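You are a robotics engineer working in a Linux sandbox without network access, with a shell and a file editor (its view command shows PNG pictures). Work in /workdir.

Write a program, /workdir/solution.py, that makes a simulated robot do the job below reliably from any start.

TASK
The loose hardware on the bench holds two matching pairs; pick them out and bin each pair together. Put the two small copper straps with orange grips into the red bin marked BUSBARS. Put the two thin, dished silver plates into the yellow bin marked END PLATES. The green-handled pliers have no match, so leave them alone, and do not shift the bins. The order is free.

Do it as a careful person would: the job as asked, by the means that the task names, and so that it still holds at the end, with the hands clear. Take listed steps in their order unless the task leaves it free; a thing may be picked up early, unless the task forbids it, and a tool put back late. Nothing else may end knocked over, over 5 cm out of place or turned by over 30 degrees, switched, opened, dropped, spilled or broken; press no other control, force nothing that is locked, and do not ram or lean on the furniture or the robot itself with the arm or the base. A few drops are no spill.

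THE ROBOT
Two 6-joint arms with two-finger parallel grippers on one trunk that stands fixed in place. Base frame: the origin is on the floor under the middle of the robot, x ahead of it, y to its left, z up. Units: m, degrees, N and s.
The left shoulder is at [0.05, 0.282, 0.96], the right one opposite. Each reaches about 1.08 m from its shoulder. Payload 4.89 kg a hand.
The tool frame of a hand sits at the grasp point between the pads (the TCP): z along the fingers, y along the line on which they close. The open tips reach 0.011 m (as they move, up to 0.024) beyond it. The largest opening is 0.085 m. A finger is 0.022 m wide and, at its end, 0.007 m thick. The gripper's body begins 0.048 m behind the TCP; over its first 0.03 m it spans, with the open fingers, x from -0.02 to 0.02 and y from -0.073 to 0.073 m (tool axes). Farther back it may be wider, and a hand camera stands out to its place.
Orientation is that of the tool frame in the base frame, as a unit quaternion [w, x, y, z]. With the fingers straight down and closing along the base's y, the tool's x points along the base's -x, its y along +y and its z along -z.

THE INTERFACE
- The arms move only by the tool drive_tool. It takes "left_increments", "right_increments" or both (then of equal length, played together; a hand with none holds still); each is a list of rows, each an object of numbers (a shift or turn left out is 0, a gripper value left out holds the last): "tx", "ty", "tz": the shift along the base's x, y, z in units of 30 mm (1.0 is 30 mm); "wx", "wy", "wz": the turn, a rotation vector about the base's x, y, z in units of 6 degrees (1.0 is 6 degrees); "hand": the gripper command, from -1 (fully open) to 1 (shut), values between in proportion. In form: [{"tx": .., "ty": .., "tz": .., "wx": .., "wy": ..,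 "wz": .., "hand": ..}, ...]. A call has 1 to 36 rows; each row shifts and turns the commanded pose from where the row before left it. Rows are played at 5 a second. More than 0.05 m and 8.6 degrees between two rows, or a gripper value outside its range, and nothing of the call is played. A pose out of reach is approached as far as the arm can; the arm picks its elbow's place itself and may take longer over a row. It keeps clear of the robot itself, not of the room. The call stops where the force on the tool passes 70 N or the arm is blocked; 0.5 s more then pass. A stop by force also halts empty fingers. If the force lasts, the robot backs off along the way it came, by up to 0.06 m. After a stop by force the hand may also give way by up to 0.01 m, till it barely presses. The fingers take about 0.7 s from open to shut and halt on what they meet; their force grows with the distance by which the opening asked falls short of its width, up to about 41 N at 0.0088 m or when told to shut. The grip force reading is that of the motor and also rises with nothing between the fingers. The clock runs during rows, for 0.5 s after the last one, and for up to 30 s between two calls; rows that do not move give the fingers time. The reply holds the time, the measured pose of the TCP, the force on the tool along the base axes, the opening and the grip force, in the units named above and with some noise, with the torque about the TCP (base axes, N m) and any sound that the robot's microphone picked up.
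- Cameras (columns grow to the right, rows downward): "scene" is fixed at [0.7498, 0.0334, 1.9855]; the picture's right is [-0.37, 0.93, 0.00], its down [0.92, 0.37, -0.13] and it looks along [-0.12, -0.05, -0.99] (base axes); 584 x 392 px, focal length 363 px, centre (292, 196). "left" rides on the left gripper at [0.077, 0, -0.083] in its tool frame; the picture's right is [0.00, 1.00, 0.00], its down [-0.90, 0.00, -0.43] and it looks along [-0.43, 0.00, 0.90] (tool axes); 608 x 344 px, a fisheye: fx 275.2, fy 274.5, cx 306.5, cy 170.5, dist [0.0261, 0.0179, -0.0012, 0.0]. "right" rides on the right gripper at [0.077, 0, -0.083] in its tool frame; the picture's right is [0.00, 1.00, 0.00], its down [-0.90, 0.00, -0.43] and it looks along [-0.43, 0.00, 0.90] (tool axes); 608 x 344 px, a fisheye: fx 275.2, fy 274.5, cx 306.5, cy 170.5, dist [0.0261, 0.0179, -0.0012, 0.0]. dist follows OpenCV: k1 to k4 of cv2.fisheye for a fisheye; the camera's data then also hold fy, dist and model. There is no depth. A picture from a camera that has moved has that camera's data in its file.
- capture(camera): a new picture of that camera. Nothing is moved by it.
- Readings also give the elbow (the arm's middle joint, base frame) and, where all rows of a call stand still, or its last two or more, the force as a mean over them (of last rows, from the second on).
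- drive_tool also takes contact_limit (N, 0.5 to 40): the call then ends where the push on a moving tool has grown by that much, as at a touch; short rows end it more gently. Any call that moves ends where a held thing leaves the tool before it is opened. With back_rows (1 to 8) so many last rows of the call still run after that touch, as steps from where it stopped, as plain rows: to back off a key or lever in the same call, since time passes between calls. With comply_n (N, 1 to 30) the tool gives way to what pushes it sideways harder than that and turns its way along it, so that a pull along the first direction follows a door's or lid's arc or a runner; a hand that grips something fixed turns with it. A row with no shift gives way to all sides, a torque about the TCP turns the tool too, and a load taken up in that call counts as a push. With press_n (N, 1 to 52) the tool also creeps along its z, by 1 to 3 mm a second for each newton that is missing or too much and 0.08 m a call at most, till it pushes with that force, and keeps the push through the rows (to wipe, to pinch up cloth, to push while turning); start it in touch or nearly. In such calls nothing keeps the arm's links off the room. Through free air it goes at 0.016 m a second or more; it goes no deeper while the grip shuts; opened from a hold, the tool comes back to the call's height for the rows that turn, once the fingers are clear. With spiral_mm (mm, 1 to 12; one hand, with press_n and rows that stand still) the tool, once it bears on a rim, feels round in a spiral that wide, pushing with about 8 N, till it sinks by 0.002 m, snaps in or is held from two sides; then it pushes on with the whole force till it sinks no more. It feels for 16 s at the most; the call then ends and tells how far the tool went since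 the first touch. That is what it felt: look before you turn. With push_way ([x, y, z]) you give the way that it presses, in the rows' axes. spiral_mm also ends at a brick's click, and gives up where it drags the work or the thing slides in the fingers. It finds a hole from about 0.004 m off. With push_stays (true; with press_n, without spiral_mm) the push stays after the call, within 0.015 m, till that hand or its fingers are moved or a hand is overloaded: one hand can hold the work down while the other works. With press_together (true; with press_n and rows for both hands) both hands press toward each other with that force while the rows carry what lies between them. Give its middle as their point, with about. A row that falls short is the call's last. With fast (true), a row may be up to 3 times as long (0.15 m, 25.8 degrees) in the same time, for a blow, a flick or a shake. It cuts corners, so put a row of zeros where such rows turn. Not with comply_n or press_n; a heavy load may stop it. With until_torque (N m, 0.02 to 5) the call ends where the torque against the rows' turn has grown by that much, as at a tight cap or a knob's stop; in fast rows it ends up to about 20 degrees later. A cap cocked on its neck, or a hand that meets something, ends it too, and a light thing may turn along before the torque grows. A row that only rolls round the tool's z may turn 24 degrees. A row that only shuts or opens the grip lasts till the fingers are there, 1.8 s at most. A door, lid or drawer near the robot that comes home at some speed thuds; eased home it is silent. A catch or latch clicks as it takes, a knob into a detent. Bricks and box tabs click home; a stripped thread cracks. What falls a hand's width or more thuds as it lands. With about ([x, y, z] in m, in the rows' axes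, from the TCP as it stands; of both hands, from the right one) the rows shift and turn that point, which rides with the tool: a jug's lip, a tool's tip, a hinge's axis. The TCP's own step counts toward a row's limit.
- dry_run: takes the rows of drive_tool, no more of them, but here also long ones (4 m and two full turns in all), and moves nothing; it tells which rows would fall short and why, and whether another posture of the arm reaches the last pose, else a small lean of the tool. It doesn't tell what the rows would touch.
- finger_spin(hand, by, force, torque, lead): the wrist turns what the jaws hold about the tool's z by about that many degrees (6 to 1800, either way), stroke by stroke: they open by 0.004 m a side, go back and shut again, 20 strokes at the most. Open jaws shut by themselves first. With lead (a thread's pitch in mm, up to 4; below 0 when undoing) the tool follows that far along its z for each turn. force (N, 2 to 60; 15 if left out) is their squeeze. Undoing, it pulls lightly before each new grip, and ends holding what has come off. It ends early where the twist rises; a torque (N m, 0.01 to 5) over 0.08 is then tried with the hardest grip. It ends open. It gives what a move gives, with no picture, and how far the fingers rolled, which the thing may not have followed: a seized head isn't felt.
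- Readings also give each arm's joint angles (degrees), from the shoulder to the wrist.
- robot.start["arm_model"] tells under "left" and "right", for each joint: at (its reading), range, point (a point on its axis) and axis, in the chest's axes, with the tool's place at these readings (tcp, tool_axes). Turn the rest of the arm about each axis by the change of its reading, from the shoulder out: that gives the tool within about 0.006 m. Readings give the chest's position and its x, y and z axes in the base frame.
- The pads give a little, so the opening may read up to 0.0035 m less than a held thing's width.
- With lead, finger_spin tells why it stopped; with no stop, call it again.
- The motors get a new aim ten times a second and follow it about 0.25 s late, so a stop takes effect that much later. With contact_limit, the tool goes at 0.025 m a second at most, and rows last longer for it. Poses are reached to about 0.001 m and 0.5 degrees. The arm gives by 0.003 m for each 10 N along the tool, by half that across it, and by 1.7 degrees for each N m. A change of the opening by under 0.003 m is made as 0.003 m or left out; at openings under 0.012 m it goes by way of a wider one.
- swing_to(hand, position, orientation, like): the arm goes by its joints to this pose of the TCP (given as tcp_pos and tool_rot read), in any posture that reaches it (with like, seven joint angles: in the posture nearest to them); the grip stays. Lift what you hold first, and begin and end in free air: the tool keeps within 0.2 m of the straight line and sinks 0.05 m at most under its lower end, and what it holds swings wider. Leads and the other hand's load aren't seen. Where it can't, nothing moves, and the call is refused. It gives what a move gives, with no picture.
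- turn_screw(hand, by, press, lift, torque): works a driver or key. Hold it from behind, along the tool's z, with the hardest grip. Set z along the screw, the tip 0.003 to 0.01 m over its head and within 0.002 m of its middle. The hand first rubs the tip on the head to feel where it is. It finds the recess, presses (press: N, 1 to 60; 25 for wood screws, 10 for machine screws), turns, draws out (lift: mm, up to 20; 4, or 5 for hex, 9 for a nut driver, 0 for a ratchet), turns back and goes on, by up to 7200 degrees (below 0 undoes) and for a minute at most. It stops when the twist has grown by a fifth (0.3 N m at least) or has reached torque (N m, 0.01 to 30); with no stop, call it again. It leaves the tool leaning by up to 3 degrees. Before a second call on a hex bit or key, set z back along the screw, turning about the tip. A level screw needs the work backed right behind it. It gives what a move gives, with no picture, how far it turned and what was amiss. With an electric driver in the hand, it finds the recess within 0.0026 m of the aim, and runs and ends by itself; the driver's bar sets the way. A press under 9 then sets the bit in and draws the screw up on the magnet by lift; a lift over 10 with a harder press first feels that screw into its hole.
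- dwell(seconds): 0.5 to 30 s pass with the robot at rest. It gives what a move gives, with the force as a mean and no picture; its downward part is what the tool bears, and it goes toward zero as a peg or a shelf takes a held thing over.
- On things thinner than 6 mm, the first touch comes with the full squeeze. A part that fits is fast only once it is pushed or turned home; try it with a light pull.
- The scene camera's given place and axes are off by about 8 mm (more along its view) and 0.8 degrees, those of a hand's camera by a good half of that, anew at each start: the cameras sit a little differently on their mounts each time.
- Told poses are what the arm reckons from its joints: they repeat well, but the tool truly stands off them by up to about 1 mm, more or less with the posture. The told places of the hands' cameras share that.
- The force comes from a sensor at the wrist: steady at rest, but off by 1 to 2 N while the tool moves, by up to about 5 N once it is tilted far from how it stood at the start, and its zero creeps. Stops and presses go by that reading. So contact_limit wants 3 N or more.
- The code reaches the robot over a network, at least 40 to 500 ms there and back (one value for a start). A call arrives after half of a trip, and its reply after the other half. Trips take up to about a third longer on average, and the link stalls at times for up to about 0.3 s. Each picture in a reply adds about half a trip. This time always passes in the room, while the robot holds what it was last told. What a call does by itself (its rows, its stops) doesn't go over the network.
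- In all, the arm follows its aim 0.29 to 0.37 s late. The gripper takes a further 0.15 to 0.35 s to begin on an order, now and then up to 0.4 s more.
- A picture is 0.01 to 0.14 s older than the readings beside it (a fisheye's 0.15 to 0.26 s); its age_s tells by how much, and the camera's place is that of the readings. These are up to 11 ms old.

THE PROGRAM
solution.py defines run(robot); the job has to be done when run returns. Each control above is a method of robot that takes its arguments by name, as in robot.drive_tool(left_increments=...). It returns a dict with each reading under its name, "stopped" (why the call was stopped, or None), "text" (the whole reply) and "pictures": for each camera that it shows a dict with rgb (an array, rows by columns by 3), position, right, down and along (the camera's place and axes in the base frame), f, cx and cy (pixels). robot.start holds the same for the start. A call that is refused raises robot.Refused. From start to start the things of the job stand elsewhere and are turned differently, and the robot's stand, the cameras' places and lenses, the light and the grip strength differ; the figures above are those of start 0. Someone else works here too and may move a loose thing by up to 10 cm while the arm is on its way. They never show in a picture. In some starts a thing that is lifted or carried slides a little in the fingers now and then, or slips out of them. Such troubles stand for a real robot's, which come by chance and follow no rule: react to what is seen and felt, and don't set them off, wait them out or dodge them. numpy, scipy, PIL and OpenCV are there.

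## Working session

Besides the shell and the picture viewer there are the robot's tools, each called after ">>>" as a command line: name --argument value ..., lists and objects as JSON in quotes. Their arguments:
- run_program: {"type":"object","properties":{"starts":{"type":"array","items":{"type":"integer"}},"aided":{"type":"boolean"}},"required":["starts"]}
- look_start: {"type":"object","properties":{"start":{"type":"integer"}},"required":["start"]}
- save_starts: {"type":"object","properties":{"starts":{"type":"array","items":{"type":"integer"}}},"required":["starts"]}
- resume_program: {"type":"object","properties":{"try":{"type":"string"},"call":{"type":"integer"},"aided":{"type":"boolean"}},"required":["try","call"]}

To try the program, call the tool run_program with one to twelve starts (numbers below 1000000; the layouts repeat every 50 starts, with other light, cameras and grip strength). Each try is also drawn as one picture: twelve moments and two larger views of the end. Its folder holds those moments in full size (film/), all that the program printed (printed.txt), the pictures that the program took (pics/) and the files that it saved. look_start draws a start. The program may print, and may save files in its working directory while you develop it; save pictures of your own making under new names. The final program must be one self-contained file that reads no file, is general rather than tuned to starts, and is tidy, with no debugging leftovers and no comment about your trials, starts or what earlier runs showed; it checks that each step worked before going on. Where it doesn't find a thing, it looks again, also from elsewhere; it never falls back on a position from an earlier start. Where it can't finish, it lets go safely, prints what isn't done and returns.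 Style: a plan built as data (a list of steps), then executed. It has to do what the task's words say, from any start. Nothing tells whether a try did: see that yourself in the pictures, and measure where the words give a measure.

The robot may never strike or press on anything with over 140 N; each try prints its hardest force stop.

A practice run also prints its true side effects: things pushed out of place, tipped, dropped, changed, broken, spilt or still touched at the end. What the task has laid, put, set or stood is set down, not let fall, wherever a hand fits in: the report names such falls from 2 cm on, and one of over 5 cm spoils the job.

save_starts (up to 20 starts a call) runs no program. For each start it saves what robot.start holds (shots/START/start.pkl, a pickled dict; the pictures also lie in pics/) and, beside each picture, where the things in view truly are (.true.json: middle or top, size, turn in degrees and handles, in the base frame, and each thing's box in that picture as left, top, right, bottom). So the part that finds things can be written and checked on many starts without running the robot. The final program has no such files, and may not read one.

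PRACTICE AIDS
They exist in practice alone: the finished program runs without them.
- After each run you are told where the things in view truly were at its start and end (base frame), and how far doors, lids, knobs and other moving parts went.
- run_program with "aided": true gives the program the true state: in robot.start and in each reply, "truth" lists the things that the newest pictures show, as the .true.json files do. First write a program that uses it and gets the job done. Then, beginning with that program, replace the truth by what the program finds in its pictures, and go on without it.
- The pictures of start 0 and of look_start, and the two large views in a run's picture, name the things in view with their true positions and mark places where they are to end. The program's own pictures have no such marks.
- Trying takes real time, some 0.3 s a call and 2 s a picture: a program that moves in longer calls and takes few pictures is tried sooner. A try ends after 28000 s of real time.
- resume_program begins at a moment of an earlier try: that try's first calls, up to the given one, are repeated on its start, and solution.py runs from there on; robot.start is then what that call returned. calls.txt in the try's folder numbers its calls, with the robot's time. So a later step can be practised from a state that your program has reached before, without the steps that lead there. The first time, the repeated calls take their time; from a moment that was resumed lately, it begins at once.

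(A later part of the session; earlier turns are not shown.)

```bash
cd /workdir; cat dev/src/c_world.py; cat dev/src/d_plan.py
```

```text
# ---------------------------------------------------------------- what is known of the bench

Solid = namedtuple('Solid', 'centre half yaw')
ROBOT_BEAM = Solid((0.0, 0.0, 0.6), (0.16, 0.56, 0.2), 0)
LINK_RADIUS = 0.055


def block(thing, along, across, height):
    """A box in a thing's own frame, given by its two ends in each direction."""
    ends = np.array([along, across, height], float)
    return Solid(thing.point(ends.mean(1)), np.abs(ends[:, 1] - ends[:, 0]) / 2, thing.yaw)


def walls(bin_):
    """A bin's walls, and around them room for whatever may stand close by, nearly as high."""
    front, back, side = SIZE[bin_.kind][0] / 2, -SIZE[bin_.kind][0] / 2, SIZE[bin_.kind][1] / 2
    tall, apron = (-0.1, BIN_RIM), (-0.1, BIN_RIM - 0.012)
    solids = [block(bin_, (back, -BIN_LEDGE), (-side, side), tall),
              block(bin_, (BIN_FRONT, 0.2), (-side, side), (-0.1, BIN_LIP))]
    for s in (1, -1):
        solids += [block(bin_, (back, front), (s * BIN_SIDE, s * side), tall),
                   block(bin_, (BIN_FRONT, front), (s * (BIN_SIDE - 0.008), s * side), tall),
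                   block(bin_, (-0.2, 0.2), (s * side, s * 0.2), apron)]
    return solids


def clearance(points, solids):
    """Smallest gap between the points (last but one axis) and the solids; negative inside."""
    x, y, z = np.ascontiguousarray(np.moveaxis(points, -1, 0), np.float32)
    gap = np.ones(x.shape[:-1])
    for centre, half, yaw in solids:
        centre, half, (c, s) = np.float32(centre), np.float32(half), np.float32(turn('z', yaw)[:2, 0])
        dx, dy = x - centre[0], y - centre[1]
        flat = np.maximum(np.abs(c * dx + s * dy) - half[0], np.abs(c * dy - s * dx) - half[1])
        gap = np.minimum(gap, np.maximum(flat, np.abs(z - centre[2]) - half[2]).min(-1))
    return gap


class World:
    """The bench edge and the things, each as its most telling picture showed it."""

    def __init__(self):
        self.edge = None
        self.things = []
        self.refuted = []          # far sightings that a close look did not bear out

    def depth(self, points):
        """How far behind the bench's front edge the points are."""
        points = np.asarray(points)
        return points[..., 0] - self.edge[0] - self.edge[1] * points[..., 1]

    def spots(self, depth, y):
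        return vectors(self.edge[0] + self.edge[1] * y + depth, y)

    def of_kind(self, *kinds):
        return [thing for thing in self.things if thing.kind in kinds]

    def bin(self, colour):
        return next(iter(self.of_kind(colour)), None)

    def bin_at(self, xy):
        for bin_ in self.of_kind('red', 'yellow'):
            if np.all(np.abs(bin_.local([*xy, 0])[:2]) < (BIN_BACK, BIN_SIDE)):
                return bin_
        return None

    def is_binned(self, thing):
        bin_ = self.bin_at(thing.xy)
        return bin_ is not None and bin_.kind == BIN_FOR[thing.kind]

    def unsorted(self, kind):
        return [thing for thing in self.of_kind(kind) if not self.is_binned(thing)]

    def count_binned(self, kind):
        return len(self.of_kind(kind)) - len(self.unsorted(kind))

    def bench(self):
        return self.zone(0, 0)

    def zone(self, depth, height):
        """Everything behind that depth and below that height."""
        return Solid((self.edge[0] + depth + 1, 0, BENCH + height - 0.5), (1, 2, 0.5),
                     -np.degrees(np.arctan(self.edge[1])))

    def solids(self, skip=None, inside=None, room=LANE):
        """All that stands on the bench. Within the bin `inside` only its walls and contents count."""
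        solids = [self.zone(0.56, 0.25)] + (walls(inside) if inside else [self.zone(room, 0.15)])
        for thing in self.things:
            if thing is not skip and thing is not inside:
                length, width = np.array(SIZE[thing.kind][:2]) / 2 + min(thing.doubt, 0.01)
                solids.append(block(thing, (-length, length), (-width, width), (-0.1, SIZE[thing.kind][2])))
        return solids

    def learn(self, view):
        """Takes in a picture and returns the things that it showed."""
        edge = find_edge(view, self.edge and self.depth(view.eye * [0, 1, 0]) * -1)
        if edge and (self.edge is None or edge[2] < max(0.005, self.edge[2])):
            self.edge = edge
        if self.edge is None:
            return []

        def on_bench(xy):
            return -0.02 < self.depth(xy) < 0.55 and abs(xy[1]) < 0.85

        def in_lane(xy):
            return on_bench(xy) and self.depth(xy) < LANE + 0.1 and self.bin_at(xy) is None

        seen = []
        for colour in BIN_FOR.values():
            seen += self.merge(view, find_bin(view, colour, on_bench, self.bin(colour)), 1.0)
        straps = find_straps(view, lambda xy: in_lane(xy) or self.bin_at(xy) is not None)
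        for strap in straps:
            strap.base = BENCH + (BIN_FLOOR if self.bin_at(strap.xy) else 0)
        return (seen + self.merge(view, straps, 0.14) + self.merge(view, find_plates(view, in_lane), 0.14)
                + self.merge(view, find_pliers(view, in_lane), 1.0))

    def merge(self, view, found, within):
        """Matches sightings to known things, nearest first; the rest are new."""
        found = [new for new in found if view.calibrated
                 or all(new.kind != old.kind or norm(new.xy - old.xy) > 0.05 for old in self.refuted)]
        pairs = [(norm(new.xy - old.xy), new, old) for new in found for old in self.of_kind(new.kind)
                 if new.kind != 'plate' or self.bin_at(old.xy) is None]
        seen = []
        for distance, new, old in sorted(pairs, key=lambda pair: pair[0]):
            if distance < within and new in found and old not in seen:
                found.remove(new)
                seen.append(old)
                if new.doubt < max(0.004, old.doubt) or distance > 2.5 * (new.doubt + old.doubt):
                    old.xy, old.yaw, old.doubt, old.base = new.xy, new.yaw, new.doubt, new.base
        self.things += found
        return seen + found


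# ---------------------------------------------------------------- choosing poses and paths

Pick = namedtuple('Pick', 'cost side hover pose opening width relay')
Place = namedtuple('Place', 'cost hover pose thing')
Slide = namedtuple('Slide', 'cost side hover pose path')
Pinch = namedtuple('Pinch', 'cost side approach pose grip')
Lay = namedtuple('Lay', 'cost way across stages')

SLIDE_OPENING, PINCH_OPENING, RELEASE = 0.04, 0.045, 0.012
PLATE_KEPT = 0.030             # how far behind the edge an overhanging plate's middle stays
TURN_RATE = 190                # degrees that a plate follows the fingers for each metre it slides
ENTRY_PITCH, STAND_PITCH, ENTRY_FOOT = 60, 52, 0.082
# While it is lowered, the plate's top end rests on the lower pad:
# the plate's slope, the hand's pitch, the opening, and how much of the pad lies under the plate.
LOWERING = np.array([(46, 54, 0.030, 0.026), (38, 58, 0.040, 0.028), (30, 62, 0.045, 0.028),
                     (23, 66, 0.050, 0.026), (17, 72, 0.055, 0.016), (12, 76, 0.060, 0.005)])


def heading(v):
    return np.degrees(np.arctan2(v[..., 1], v[..., 0]))


def other(side):
    return 'left' if side == 'right' else 'right'


def frame_of(thing):
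    """A loose thing's pose, at its middle."""
    return Pose(thing.point([0, 0, SIZE[thing.kind][2] / 2]), turn('z', thing.yaw))


def hull_of(kind):
    """Points on the edges of a loose thing, about its middle."""
    length, width, height = SIZE[kind]
    return np.vstack([outline(length, width, z, 0.012) for z in (-height / 2, height / 2)])


def backed(pose, distance):
    """The pose drawn back along the fingers."""
    return Pose(pose.p - np.asarray(distance)[..., None] * pose.R[..., 2], pose.R)


def between(a, b, count):
    """Poses on the straight way from a to b, without a itself."""
    share = np.linspace(0, 1, count + 1)[1:, None]
    swing = Rotation.from_matrix(b.R @ a.R.T).as_rotvec()
    return Pose(a.p + share * (b.p - a.p), Rotation.from_rotvec(share * swing).as_matrix() @ a.R)


def link_gap(side, joints, solids):
    """Clearance of the forearm and wrist from the solids, the robot's beam and its other shoulder."""
    neighbour = Solid(shoulder(other(side)), (0.13, 0.2, 0.1), 0)
    links = pose_for(side, np.nan_to_num(joints))[1]
    return clearance(links, [ROBOT_BEAM, neighbour] + solids) - LINK_RADIUS


def strain(side, pose):
    """A cost that grows toward the joint limits and is infinite beyond them."""
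    left = slack(side, pose)
    return np.where(left > 0, ramp(left, 12, 0) ** 2, np.inf)


def effort(side, pose, now):
    """A small cost for the way from the arm's present joint angles."""
    return np.nan_to_num(np.abs(joints_for(side, pose) - now[side]).max(-1)) / 400


def crowding(gap, least, roomy):
    return np.where(gap > least, 2 * ramp(gap, roomy, least) ** 2, np.inf)


def cheapest(costs, *extras, bound=np.inf, batch=200):
    """Index and total of the best candidate; each dear extra(indices) is asked only where it can matter."""
    order, best = np.argsort(costs), None
    for first in range(0, len(order), batch):
        some = order[first:first + batch]
        totals = costs[some]
        if not totals[0] < bound:
            break
        for extra in extras:
            some, totals = some[totals < bound], totals[totals < bound]
            totals = totals + (extra(some) if len(some) else 0)
        if len(some) and totals.min() < bound:
            best, bound = some[np.argmin(totals)], totals.min()
    return best, bound


def corners_of(points):
    return points[ConvexHull(points).vertices]


def best_of(options):
    return min((option for option in options if option), key=lambda option: option.cost, default=None)


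def hover_over(world, side, pose, body, skip, least, rise=None):
    """The nearest pose back along the fingers, or along rise, that is clear of everything."""
    solids = world.solids(skip) + [world.bench()]
    for distance in np.arange(least, 0.3, 0.02):
        hover = backed(pose, distance) if rise is None else shifted(pose, distance * rise)
        if slack(side, hover) <= 0:
            return None
        if clearance(carried(hover, body), solids) > 0.027:
            return hover
    return None


def plan_route(world, side, start, goal, body, skip=None):
    """Legs of joint angles that take the hand, with the points `body`, through free air."""
    solids = world.solids(skip) + [world.bench()]
    needed = min(0.025, *(clearance(carried(pose, body), solids) - 0.004 for pose in (start, goal)))

    def raised(pose, height):
        inward = (shoulder(side) - pose.p) * [1, 1, 0]
        return shifted(pose, height * UP + inward * max(0.0, norm(inward) - 0.8))

    heights = sorted(itertools.product((0, 0.06, 0.12, 0.2), repeat=2), key=sum)
    stops = [[raised(pose, h) for pose, h in zip((start, goal), pair) if h] for pair in heights]
    stops += [vias[:1] + [Pose(np.array([0.55, (start.p[1] + goal.p[1]) / 2, 1.25]), DOWN)] + vias[1:]
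              for vias in stops]
    for vias in stops:
        if any(slack(side, pose) <= 0 for pose in vias):
            continue
        corners = [joints_for(side, pose) for pose in [start] + vias + [goal]]
        joints = chain(corners, 3)
        if (clearance(carried(pose_for(side, joints)[0], body), solids).min() > needed
                and link_gap(side, joints, solids).min() > 0):
            yield list(zip(corners, corners[1:]))


def plan_viewpoint(world, side, points, now, body, avoid=()):
    """A pose from which the hand's camera has the points in sight, as steeply and closely as may be."""
    target = (points.min(0) + points.max(0)) / 2
    yaw, lean, distance, aim = grid(np.arange(0, 360, 15), [0, 12, 24, 36],
                                    np.arange(0.2, 0.55, 0.04), [6, 13, 20]).T
    outward = heading(target - shoulder(side))
    R = turn('z', outward) @ turn('y', -lean) @ turn('z', yaw - outward) @ DOWN
    eye = target + apply(R @ turn('y', -aim), -UP) * distance[:, None]
    poses = Pose(eye - apply(R, CAMERA), R)
    rays = (points - eye[:, None]) @ R
    pitch, sideways = heading(rays[..., [2, 0]] * [1, -1]), heading(vectors(rays[..., 2], np.abs(rays[..., 1])))
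    unseen = np.mean((pitch < -6) | (pitch > 31) | (sideways > 48), -1)
    height, aside = eye[:, 2] - BENCH, norm(eye[:, :2] - target[:2])
    costs = 8 * unseen + 4 * (height + 2 * aside ** 2 / height) + strain(side, poses) + effort(side, poses, now)
    costs += sum(2 * ramp(norm(eye - earlier), 0.15, 0) for earlier in avoid)
    solids = world.solids() + [world.bench()]
    best, cost = cheapest(costs, lambda i: crowding(clearance(carried(one(poses, i), body), solids), 0.03, 0.04))
    return None if best is None else Place(cost, one(poses, best), one(poses, best), side)


def plan_place(world, side, strap, grip, width, bin_, now, bound=np.inf):
    """Where and how to set a held strap down: in the bin or, with none, where both arms reach it."""
    if bin_:
        spots = bin_.point(grid(np.linspace(-0.05, 0.05, 5), np.linspace(-0.036, 0.036, 7), [BIN_FLOOR]))
        yaws = bin_.yaw + grid([0, 180], [-30, -15, 0, 15, 30]).sum(1) + 90 * (width < GRIP_LENGTH)
    else:
        spots = world.spots(*grid([0.07, 0.11, 0.15], np.linspace(-0.25, 0.25, 11)).T)
        spots, yaws = np.column_stack([spots, np.full(len(spots), BENCH)]), np.arange(0, 360, 30)
    leans = np.vstack([[0, 0], grid([5, 10, 16, 22, 30], np.arange(0, 360, 45))])
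    spot, yaw, lean = grid(*(np.arange(len(a)) for a in (spots, yaws, leans))).astype(int).T
    tilts = turn('z', leans[:, 1]) @ turn('y', leans[:, 0]) @ turn('z', -leans[:, 1])
    hand = np.vstack([hand_points(width), finger_points(width + RELEASE), finger_points(width + RELEASE) * [1, -1, 1]])
    body = np.vstack([hand, carried(grip, hull_of('strap'))])
    height = 0.002 - (carried(inverted(grip), body) @ tilts[:, 2].T).min(0)[lean]
    middles = Pose(spots[spot] + height[:, None] * UP, turn('z', yaws)[yaw] @ tilts[lean])
    poses = compose(middles, inverted(grip))
    drop = height - SIZE['strap'][2] / 2
    costs = np.where(drop < 0.015, 60 * drop + leans[lean, 0] / 30, np.inf)
    if not bin_:
        costs += 3 * np.abs(spots[spot, 1] - SIGN[side] * 0.1) + crowding(
            slack(other(side), Pose(spots + 0.02 * UP, DOWN))[spot], 0, 10)
    solids, corners = world.solids(strap, bin_), corners_of(body)

    def reach(some):
        pose = one(poses, some)
        return strain(side, pose) + strain(side, backed(pose, 0.19)) / 2 + effort(side, pose, now)

    def fits(some):
        return np.where(clearance(carried(one(poses, some), corners), solids) > 0.005, 0, np.inf)

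    def room(some):
        sweep = carried(backed(one(poses, some), np.array([0, 0.02, 0.05, 0.09])[:, None]), body)
        return crowding(clearance(sweep, solids).min(0), 0.005, 0.015)

    best, cost = cheapest(costs, reach, fits, room, bound=bound, batch=500)
    hover = best is not None and hover_over(world, side, one(poses, best), body, strap, 0.07)
    if not hover:
        return None
    laid = Thing('strap', middles.p[best, :2], heading(middles.R[best, :, 0]), 0.006, spots[0, 2])
    return Place(cost, hover, one(poses, best), laid)


def strap_grasps(world, side, strap, now):
    """Ways to pinch a strap by its grip, across or end to end."""
    inside = world.bin_at(strap.xy)
    solids = world.solids(strap, inside, max(LANE, world.depth(strap.xy) + 0.095))
    picks = []
    for yaw, lean, roll, play in grid([0, 90, 180, 270], [0, -8, 8, -16, 16, -25, 25], [0, -10, 10], [0.024, 0.014]):
        across = yaw % 180 == 0
        width = SIZE['strap'][1] if across else GRIP_LENGTH
        R = turn('z', strap.yaw + yaw) @ turn('y', lean) @ turn('x', roll) @ DOWN
        hand = np.vstack([hand_points(width), hand_points(width + play)])
        height = (0.003 if across else TAB_HEIGHT + 0.002) - (hand @ R[2]).min()
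        rise = (height - 0.008) / -R[2, 2]
        pose = Pose(strap.point([0, 0, 0.008]) - rise * R[:, 2], R)
        cost = (0 if across else 0.3) + abs(lean) / 40 + abs(roll) / 10 + 0.8 * (play < 0.02)
        cost += strain(side, pose) + effort(side, pose, now)
        if np.isfinite(cost) and (across or not roll):
            sweep = carried(backed(pose, np.array([0, 0.025, 0.06, 0.1])), hand)
            cost += crowding(clearance(sweep, solids).min(), 0.002, 0.015)
            hover = np.isfinite(cost) and hover_over(world, side, pose, hand, strap, 0.1)
            if hover:
                picks.append(Pick(cost, side, hover, pose, width + play, width, False))
    return picks


def plan_pick(world, strap, now):
    """The best grasp from which the strap gets into its bin; else one that brings it to the other arm."""
    grasps = sorted((pick for side in SIGN for pick in strap_grasps(world, side, strap, now)),
                    key=lambda pick: pick.cost)
    best, bound = None, np.inf
    for pick in grasps:
        if pick.cost < bound:
            grip = compose(inverted(pick.pose), frame_of(strap))
            place = plan_place(world, pick.side, strap, grip, pick.width, world.bin(BIN_FOR['strap']),
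                               {pick.side: joints_for(pick.side, pick.pose)}, bound - pick.cost)
            if place:
                best, bound = pick._replace(cost=pick.cost + place.cost), pick.cost + place.cost
    return best or best_of(pick._replace(relay=True) for pick in grasps)


def plate_grip(skew, roll, bite):
    """The plate's pose in a hand that pinches its end: skewed in its plane, `bite` deep."""
    R = turn('z', skew) @ turn('y', 90) @ turn('z', roll)
    tool = Pose([-SIZE['plate'][0] / 2, 0, 0] + np.asarray(bite - tip_reach(0.006))[..., None] * R[..., 2], R)
    return inverted(tool)


def foot_frame(bin_, way, across, along, floor):
    """Frame at a standing plate's foot, facing the end wall; way is 1 for the front, -1 for the back."""
    return Pose(bin_.point([way * along, across, floor]), turn('z', bin_.yaw + 90 - 90 * way))


def standing(foot, pitch, grip):
    """The hand's pose when the plate in it stands on this foot at this pitch."""
    length, _, height = SIZE['plate']
    R = foot.R @ turn('y', pitch)
    return compose(Pose(foot.p - apply(R, [length / 2, 0, -height / 2]), R), inverted(grip))


def propping(foot, grip, slope, pitch, opening, under, lean):
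    """The open hand's pose when the plate's top end rests on its lower pad."""
    length, tool = SIZE['plate'][0], inverted(grip)
    aside = tool.p[1] - tool.R[1, 2] / tool.R[0, 2] * (tool.p[0] + length / 2)
    R = turn('z', lean) @ tool.R
    top = Pose(foot.p + apply(foot.R @ turn('y', slope), [-length, 0, 0]), foot.R @ turn('y', pitch))
    return compose(top, Pose([0, aside, opening / 2] + (under - tip_reach(opening)) * R[:, 2], R))


def wall_distance(way):
    return BIN_FRONT if way > 0 else BIN_BACK


def floor_under(world, point):
    """Height of the bin's floor at a point, with the plates that already lie there."""
    length, width, height = SIZE['plate']
    return BIN_FLOOR + height * sum(np.all(np.abs(plate.local(point)[:2]) < (length / 2, width / 2 + 0.03))
                                    for plate in world.of_kind('plate') if world.is_binned(plate))


def entry_poses(world, bin_, lay, grip):
    """The hand's poses with the plate's foot over the rim and on the floor, clear of the end wall."""
    floor = floor_under(world, bin_.point([lay.way * ENTRY_FOOT, lay.across, 0]))
    return [standing(foot_frame(bin_, lay.way, lay.across, ENTRY_FOOT, z), ENTRY_PITCH, grip)
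            for z in (0.18, floor)]


def plan_lay(world, side, plate, grip, ways=(1, -1)):
    """How to stand a held plate against an end wall of its bin and lower it as far as the hand fits."""
    bin_ = world.bin(BIN_FOR['plate'])
    solids = world.solids(plate, bin_)
    shut, options = hand_points(0.006), []
    for way, across in itertools.product(ways, (0, -0.008, 0.008)):
        lay = Lay(0, way, across, [])
        above, entered = entry_poses(world, bin_, lay, grip)
        foot = foot_frame(bin_, way, across, wall_distance(way) - 0.003, BIN_FLOOR)
        gripped = [above, *(shifted(entered, z * UP) for z in (0, 0.03, 0.06)), standing(foot, STAND_PITCH, grip)]
        gripped = Pose(*map(np.array, zip(*gripped)))
        cost = abs(across) * 40 + strain(side, gripped).max()
        if not np.isfinite(cost):
            continue
        cost += crowding(clearance(carried(gripped, shut), solids).min(), 0.004, 0.012)
        for spread, lean in itertools.product((0, 1, 2), (0, -10, 10)):
            stages, tight = [], 0.02 * abs(lean)
            for i, stage in enumerate(LOWERING):
                stage = np.append(stage, 0) + np.array([0, 3 * spread, 0.011 * spread, 0, lean]) * min(1, i / 3)
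                pose = propping(foot, grip, *stage)
                leaving = Pose(*map(np.array, zip(pose, *way_out(pose))))
                gap = clearance(carried(leaving, hand_points(stage[2])), solids).min()
                if gap < 0.005 or slack(side, leaving).min() <= 0:
                    break
                stages.append(stage)
                tight = max(tight, 0.02 * abs(lean) + 0.3 * crowding(gap, 0.005, 0.012) + 0.5 * strain(side, leaving).max())
                options.append(Lay(cost + tight + 0.15 * spread + (stage[0] / 20) ** 2, way, across, list(stages)))
    return best_of(option for option in options if np.isfinite(option.cost))


def way_out(pose):
    """Poses by which the hand slips out from under a lowered plate and leaves the bin."""
    clear = backed(pose, 0.035)
    return [clear] + [Pose(np.array([*clear.p[:2], BENCH + z]), pose.R) for z in (0.16, 0.22)]


def pinch_options(world, plate):
    """For each arm, the grips that can be laid into the bin, with what that costs."""
    options = []
    for side, skew, roll in itertools.product(SIGN, (0, -10, 10, -20, 20, -30, 30), (90, -90)):
        lay = plan_lay(world, side, plate, plate_grip(skew, roll, 0.025))
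        if lay:
            options.append((lay.cost + abs(skew) / 20, side, skew, roll))
    return sorted(options)


def pinch_costs(world, side, middles, skew, roll):
    """Costs, poses, starting shifts and bites for pinching plates that lie at these poses."""
    bites = np.array([0.026, 0.022, 0.018])[:, None]
    poses = compose(middles, inverted(plate_grip(np.full(bites.shape, skew), roll, bites)))
    poses = Pose(poses.p, np.broadcast_to(poses.R, poses.p.shape + (3,)))
    hand = np.vstack([hand_points(0.006), hand_points(PINCH_OPENING)])
    costs = 40 * (0.026 - bites) + crowding(clearance(carried(poses, hand), [world.bench()]), 0.005, 0.012)
    costs = costs + strain(side, poses) + crowding(link_gap(side, joints_for(side, poses), [world.bench()]), 0, 0.02)
    best = np.argmin(costs, 0), np.arange(len(middles.p))
    poses, costs, bites = one(poses, best), costs[best], bites[best[0], 0]
    along_edge = np.array([world.edge[1], 1, 0])
    starts = np.stack(np.broadcast_arrays(-(bites[:, None] + 0.018) * poses.R[..., 2],
                                          0.09 * along_edge, -0.09 * along_edge))
    begun = Pose(poses.p + starts, np.broadcast_to(poses.R, starts.shape + (3,)))
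    extra = [[0], [0.3], [0.3]] + 0.5 * strain(side, begun) + 0.5 * strain(side, shifted(begun, 0.12 * UP))
    extra += crowding(link_gap(side, joints_for(side, begun), [world.bench()]), 0, 0.01)
    best = np.argmin(extra, 0), np.arange(len(middles.p))
    return costs + extra[best], poses, starts[best], bites


def plan_pinch(world, plate, options):
    """How to pinch a plate that overhangs the edge; None if it does not lie right for that."""
    middle = frame_of(Thing('plate', plate.xy, wrap(plate.yaw, 180)))
    solids, pinches = world.solids(plate), []
    for cost, side, skew, roll in options:
        costs, poses, starts, bites = pinch_costs(world, side, Pose(middle.p[None], middle.R[None]), skew, roll)
        pose = one(poses, 0)
        start = shifted(pose, starts[0])
        gap = clearance(carried(between(start, pose, 4), hand_points(PINCH_OPENING)), solids).min()
        if np.isfinite(costs[0]) and gap > 0.005:
            pinches.append(Pinch(cost + costs[0], side, start, pose, plate_grip(skew, roll, bites[0])))
    return best_of(pinches)


def slide_paths(world, plate, goals, rng, count=6000, points=40):
    """Random broken lines from the plate to the goals (y, yaw), turning it no faster than it follows."""
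    goal = rng.integers(len(goals), size=count)
    end = world.spots(PLATE_KEPT, goals[goal, 0])
    twist = wrap(goals[goal, 1] - plate.yaw, 180)
    bends = rng.integers(4, size=count)
    spread = rng.uniform(0.03, 0.2, count)
    corners = [np.broadcast_to(plate.xy, end.shape)]
    for i in range(3):
        y = plate.xy[1] + (end[:, 1] - plate.xy[1]) * rng.random(count) + spread * rng.uniform(-1, 1, count)
        via = world.spots(rng.uniform(PLATE_KEPT + 0.008, 0.18, count), y)
        corners.append(np.where((i < bends)[:, None], via, corners[-1]))
    corners = np.stack(corners + [end], 1)
    legs = norm(np.diff(corners, axis=1))
    length = legs.sum(1)
    gone = np.linspace(0, 1, points) * length[:, None]
    done = np.clip((gone[..., None] - (legs.cumsum(1) - legs)[:, None]) / (legs[:, None] + 1e-9), 0, 1)
    xy = corners[:, :1] + done @ np.diff(corners, axis=1)
    needed = np.abs(twist) / TURN_RATE
    span = needed + (length - needed) * rng.random(count)
    begin = (length - span) * rng.random(count)
    turned = twist[:, None] * np.clip((gone - begin[:, None]) / (span[:, None] + 1e-9), 0, 1)
    costs = np.where(length >= needed, 2.5 * length + 0.15 * bends + 0.4 * needed / (span + 1e-9), np.inf)
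    return goal, costs, xy, plate.yaw + turned


def plan_slide(world, plate, options, now):
    """A way to slide a plate, under two fingertips, to where it overhangs and can be pinched."""
    goals = grid(np.arange(-0.45, 0.451, 0.03), np.arange(-30, 31, 5))
    ends = Pose(np.column_stack([world.spots(PLATE_KEPT, goals[:, 0]), np.full(len(goals), BENCH + 0.003)]),
                turn('z', goals[:, 1]))
    worth = np.min([np.full(len(goals), np.inf)] + [cost + pinch_costs(world, side, ends, skew, roll)[0]
                                                    for cost, side, skew, roll in options[:8]], axis=0)
    worth += 1.5 * np.abs(goals[:, 0] - world.bin(BIN_FOR['plate']).xy[1])
    solids = world.solids(plate, room=max(LANE, world.depth(plate.xy) + 0.095))
    footprint = outline(*SIZE['plate'][:2], 0, 0.012)
    worth += crowding(clearance(carried(ends, footprint), solids), 0.008, 0.02)
    good = np.flatnonzero(worth < worth.min() + 3)
    if not len(good):
        return None
    goal, costs, xy, yaw = slide_paths(world, plate, goals[good], np.random.default_rng(0))
    costs += worth[good][goal]
    gone = norm(xy[:, 1] - xy[:, 0])[:, None] * np.arange(xy.shape[1])
    hand, slides = hand_points(SLIDE_OPENING), []
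    for side, flip in itertools.product(SIGN, (90, -90)):
        fingers = Pose((0.003 + tip_reach(SLIDE_OPENING)) * UP, turn('z', flip) @ DOWN)
        pose = compose(frame_of(plate), fingers)
        hover = slack(side, pose) > 0 and hover_over(world, side, pose, hand, plate, 0.12)
        if not hover or clearance(carried(backed(pose, np.array([0, 0.03])), hand), solids).min() < 0.002:
            continue
        body = np.vstack([footprint, carried(fingers, hand[np.abs(hand[:, 0]) > 0.045])])

        def frames(some):
            return Pose(vectors(xy[some, :, 0], xy[some, :, 1], BENCH + 0.003), turn('z', yaw[some]))

        def reach(some):
            poses = compose(frames(some), fingers)
            leaps = np.nan_to_num(np.abs(np.diff(joints_for(side, poses), axis=1))).max((1, 2))
            return np.where(leaps < 60, strain(side, poses).max(1), np.inf)

        def room(some):
            gap = clearance(carried(frames(some), body), solids)
            eased = gap + np.maximum(0, 0.02 - gap[:, :1] - 0.2 * gone[some])
            return crowding(np.where(gap < np.minimum(gap[:, :1], 0.004) - 0.002, 0, eased).min(1), 0.006, 0.02)

        best, cost = cheapest(costs, reach, room, bound=min([np.inf] + [slide.cost for slide in slides]))
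        if best is not None:
            slides.append(Slide(cost + effort(side, pose, now), side, hover, pose, compose(frames(best), fingers)))
    return best_of(slides)
```

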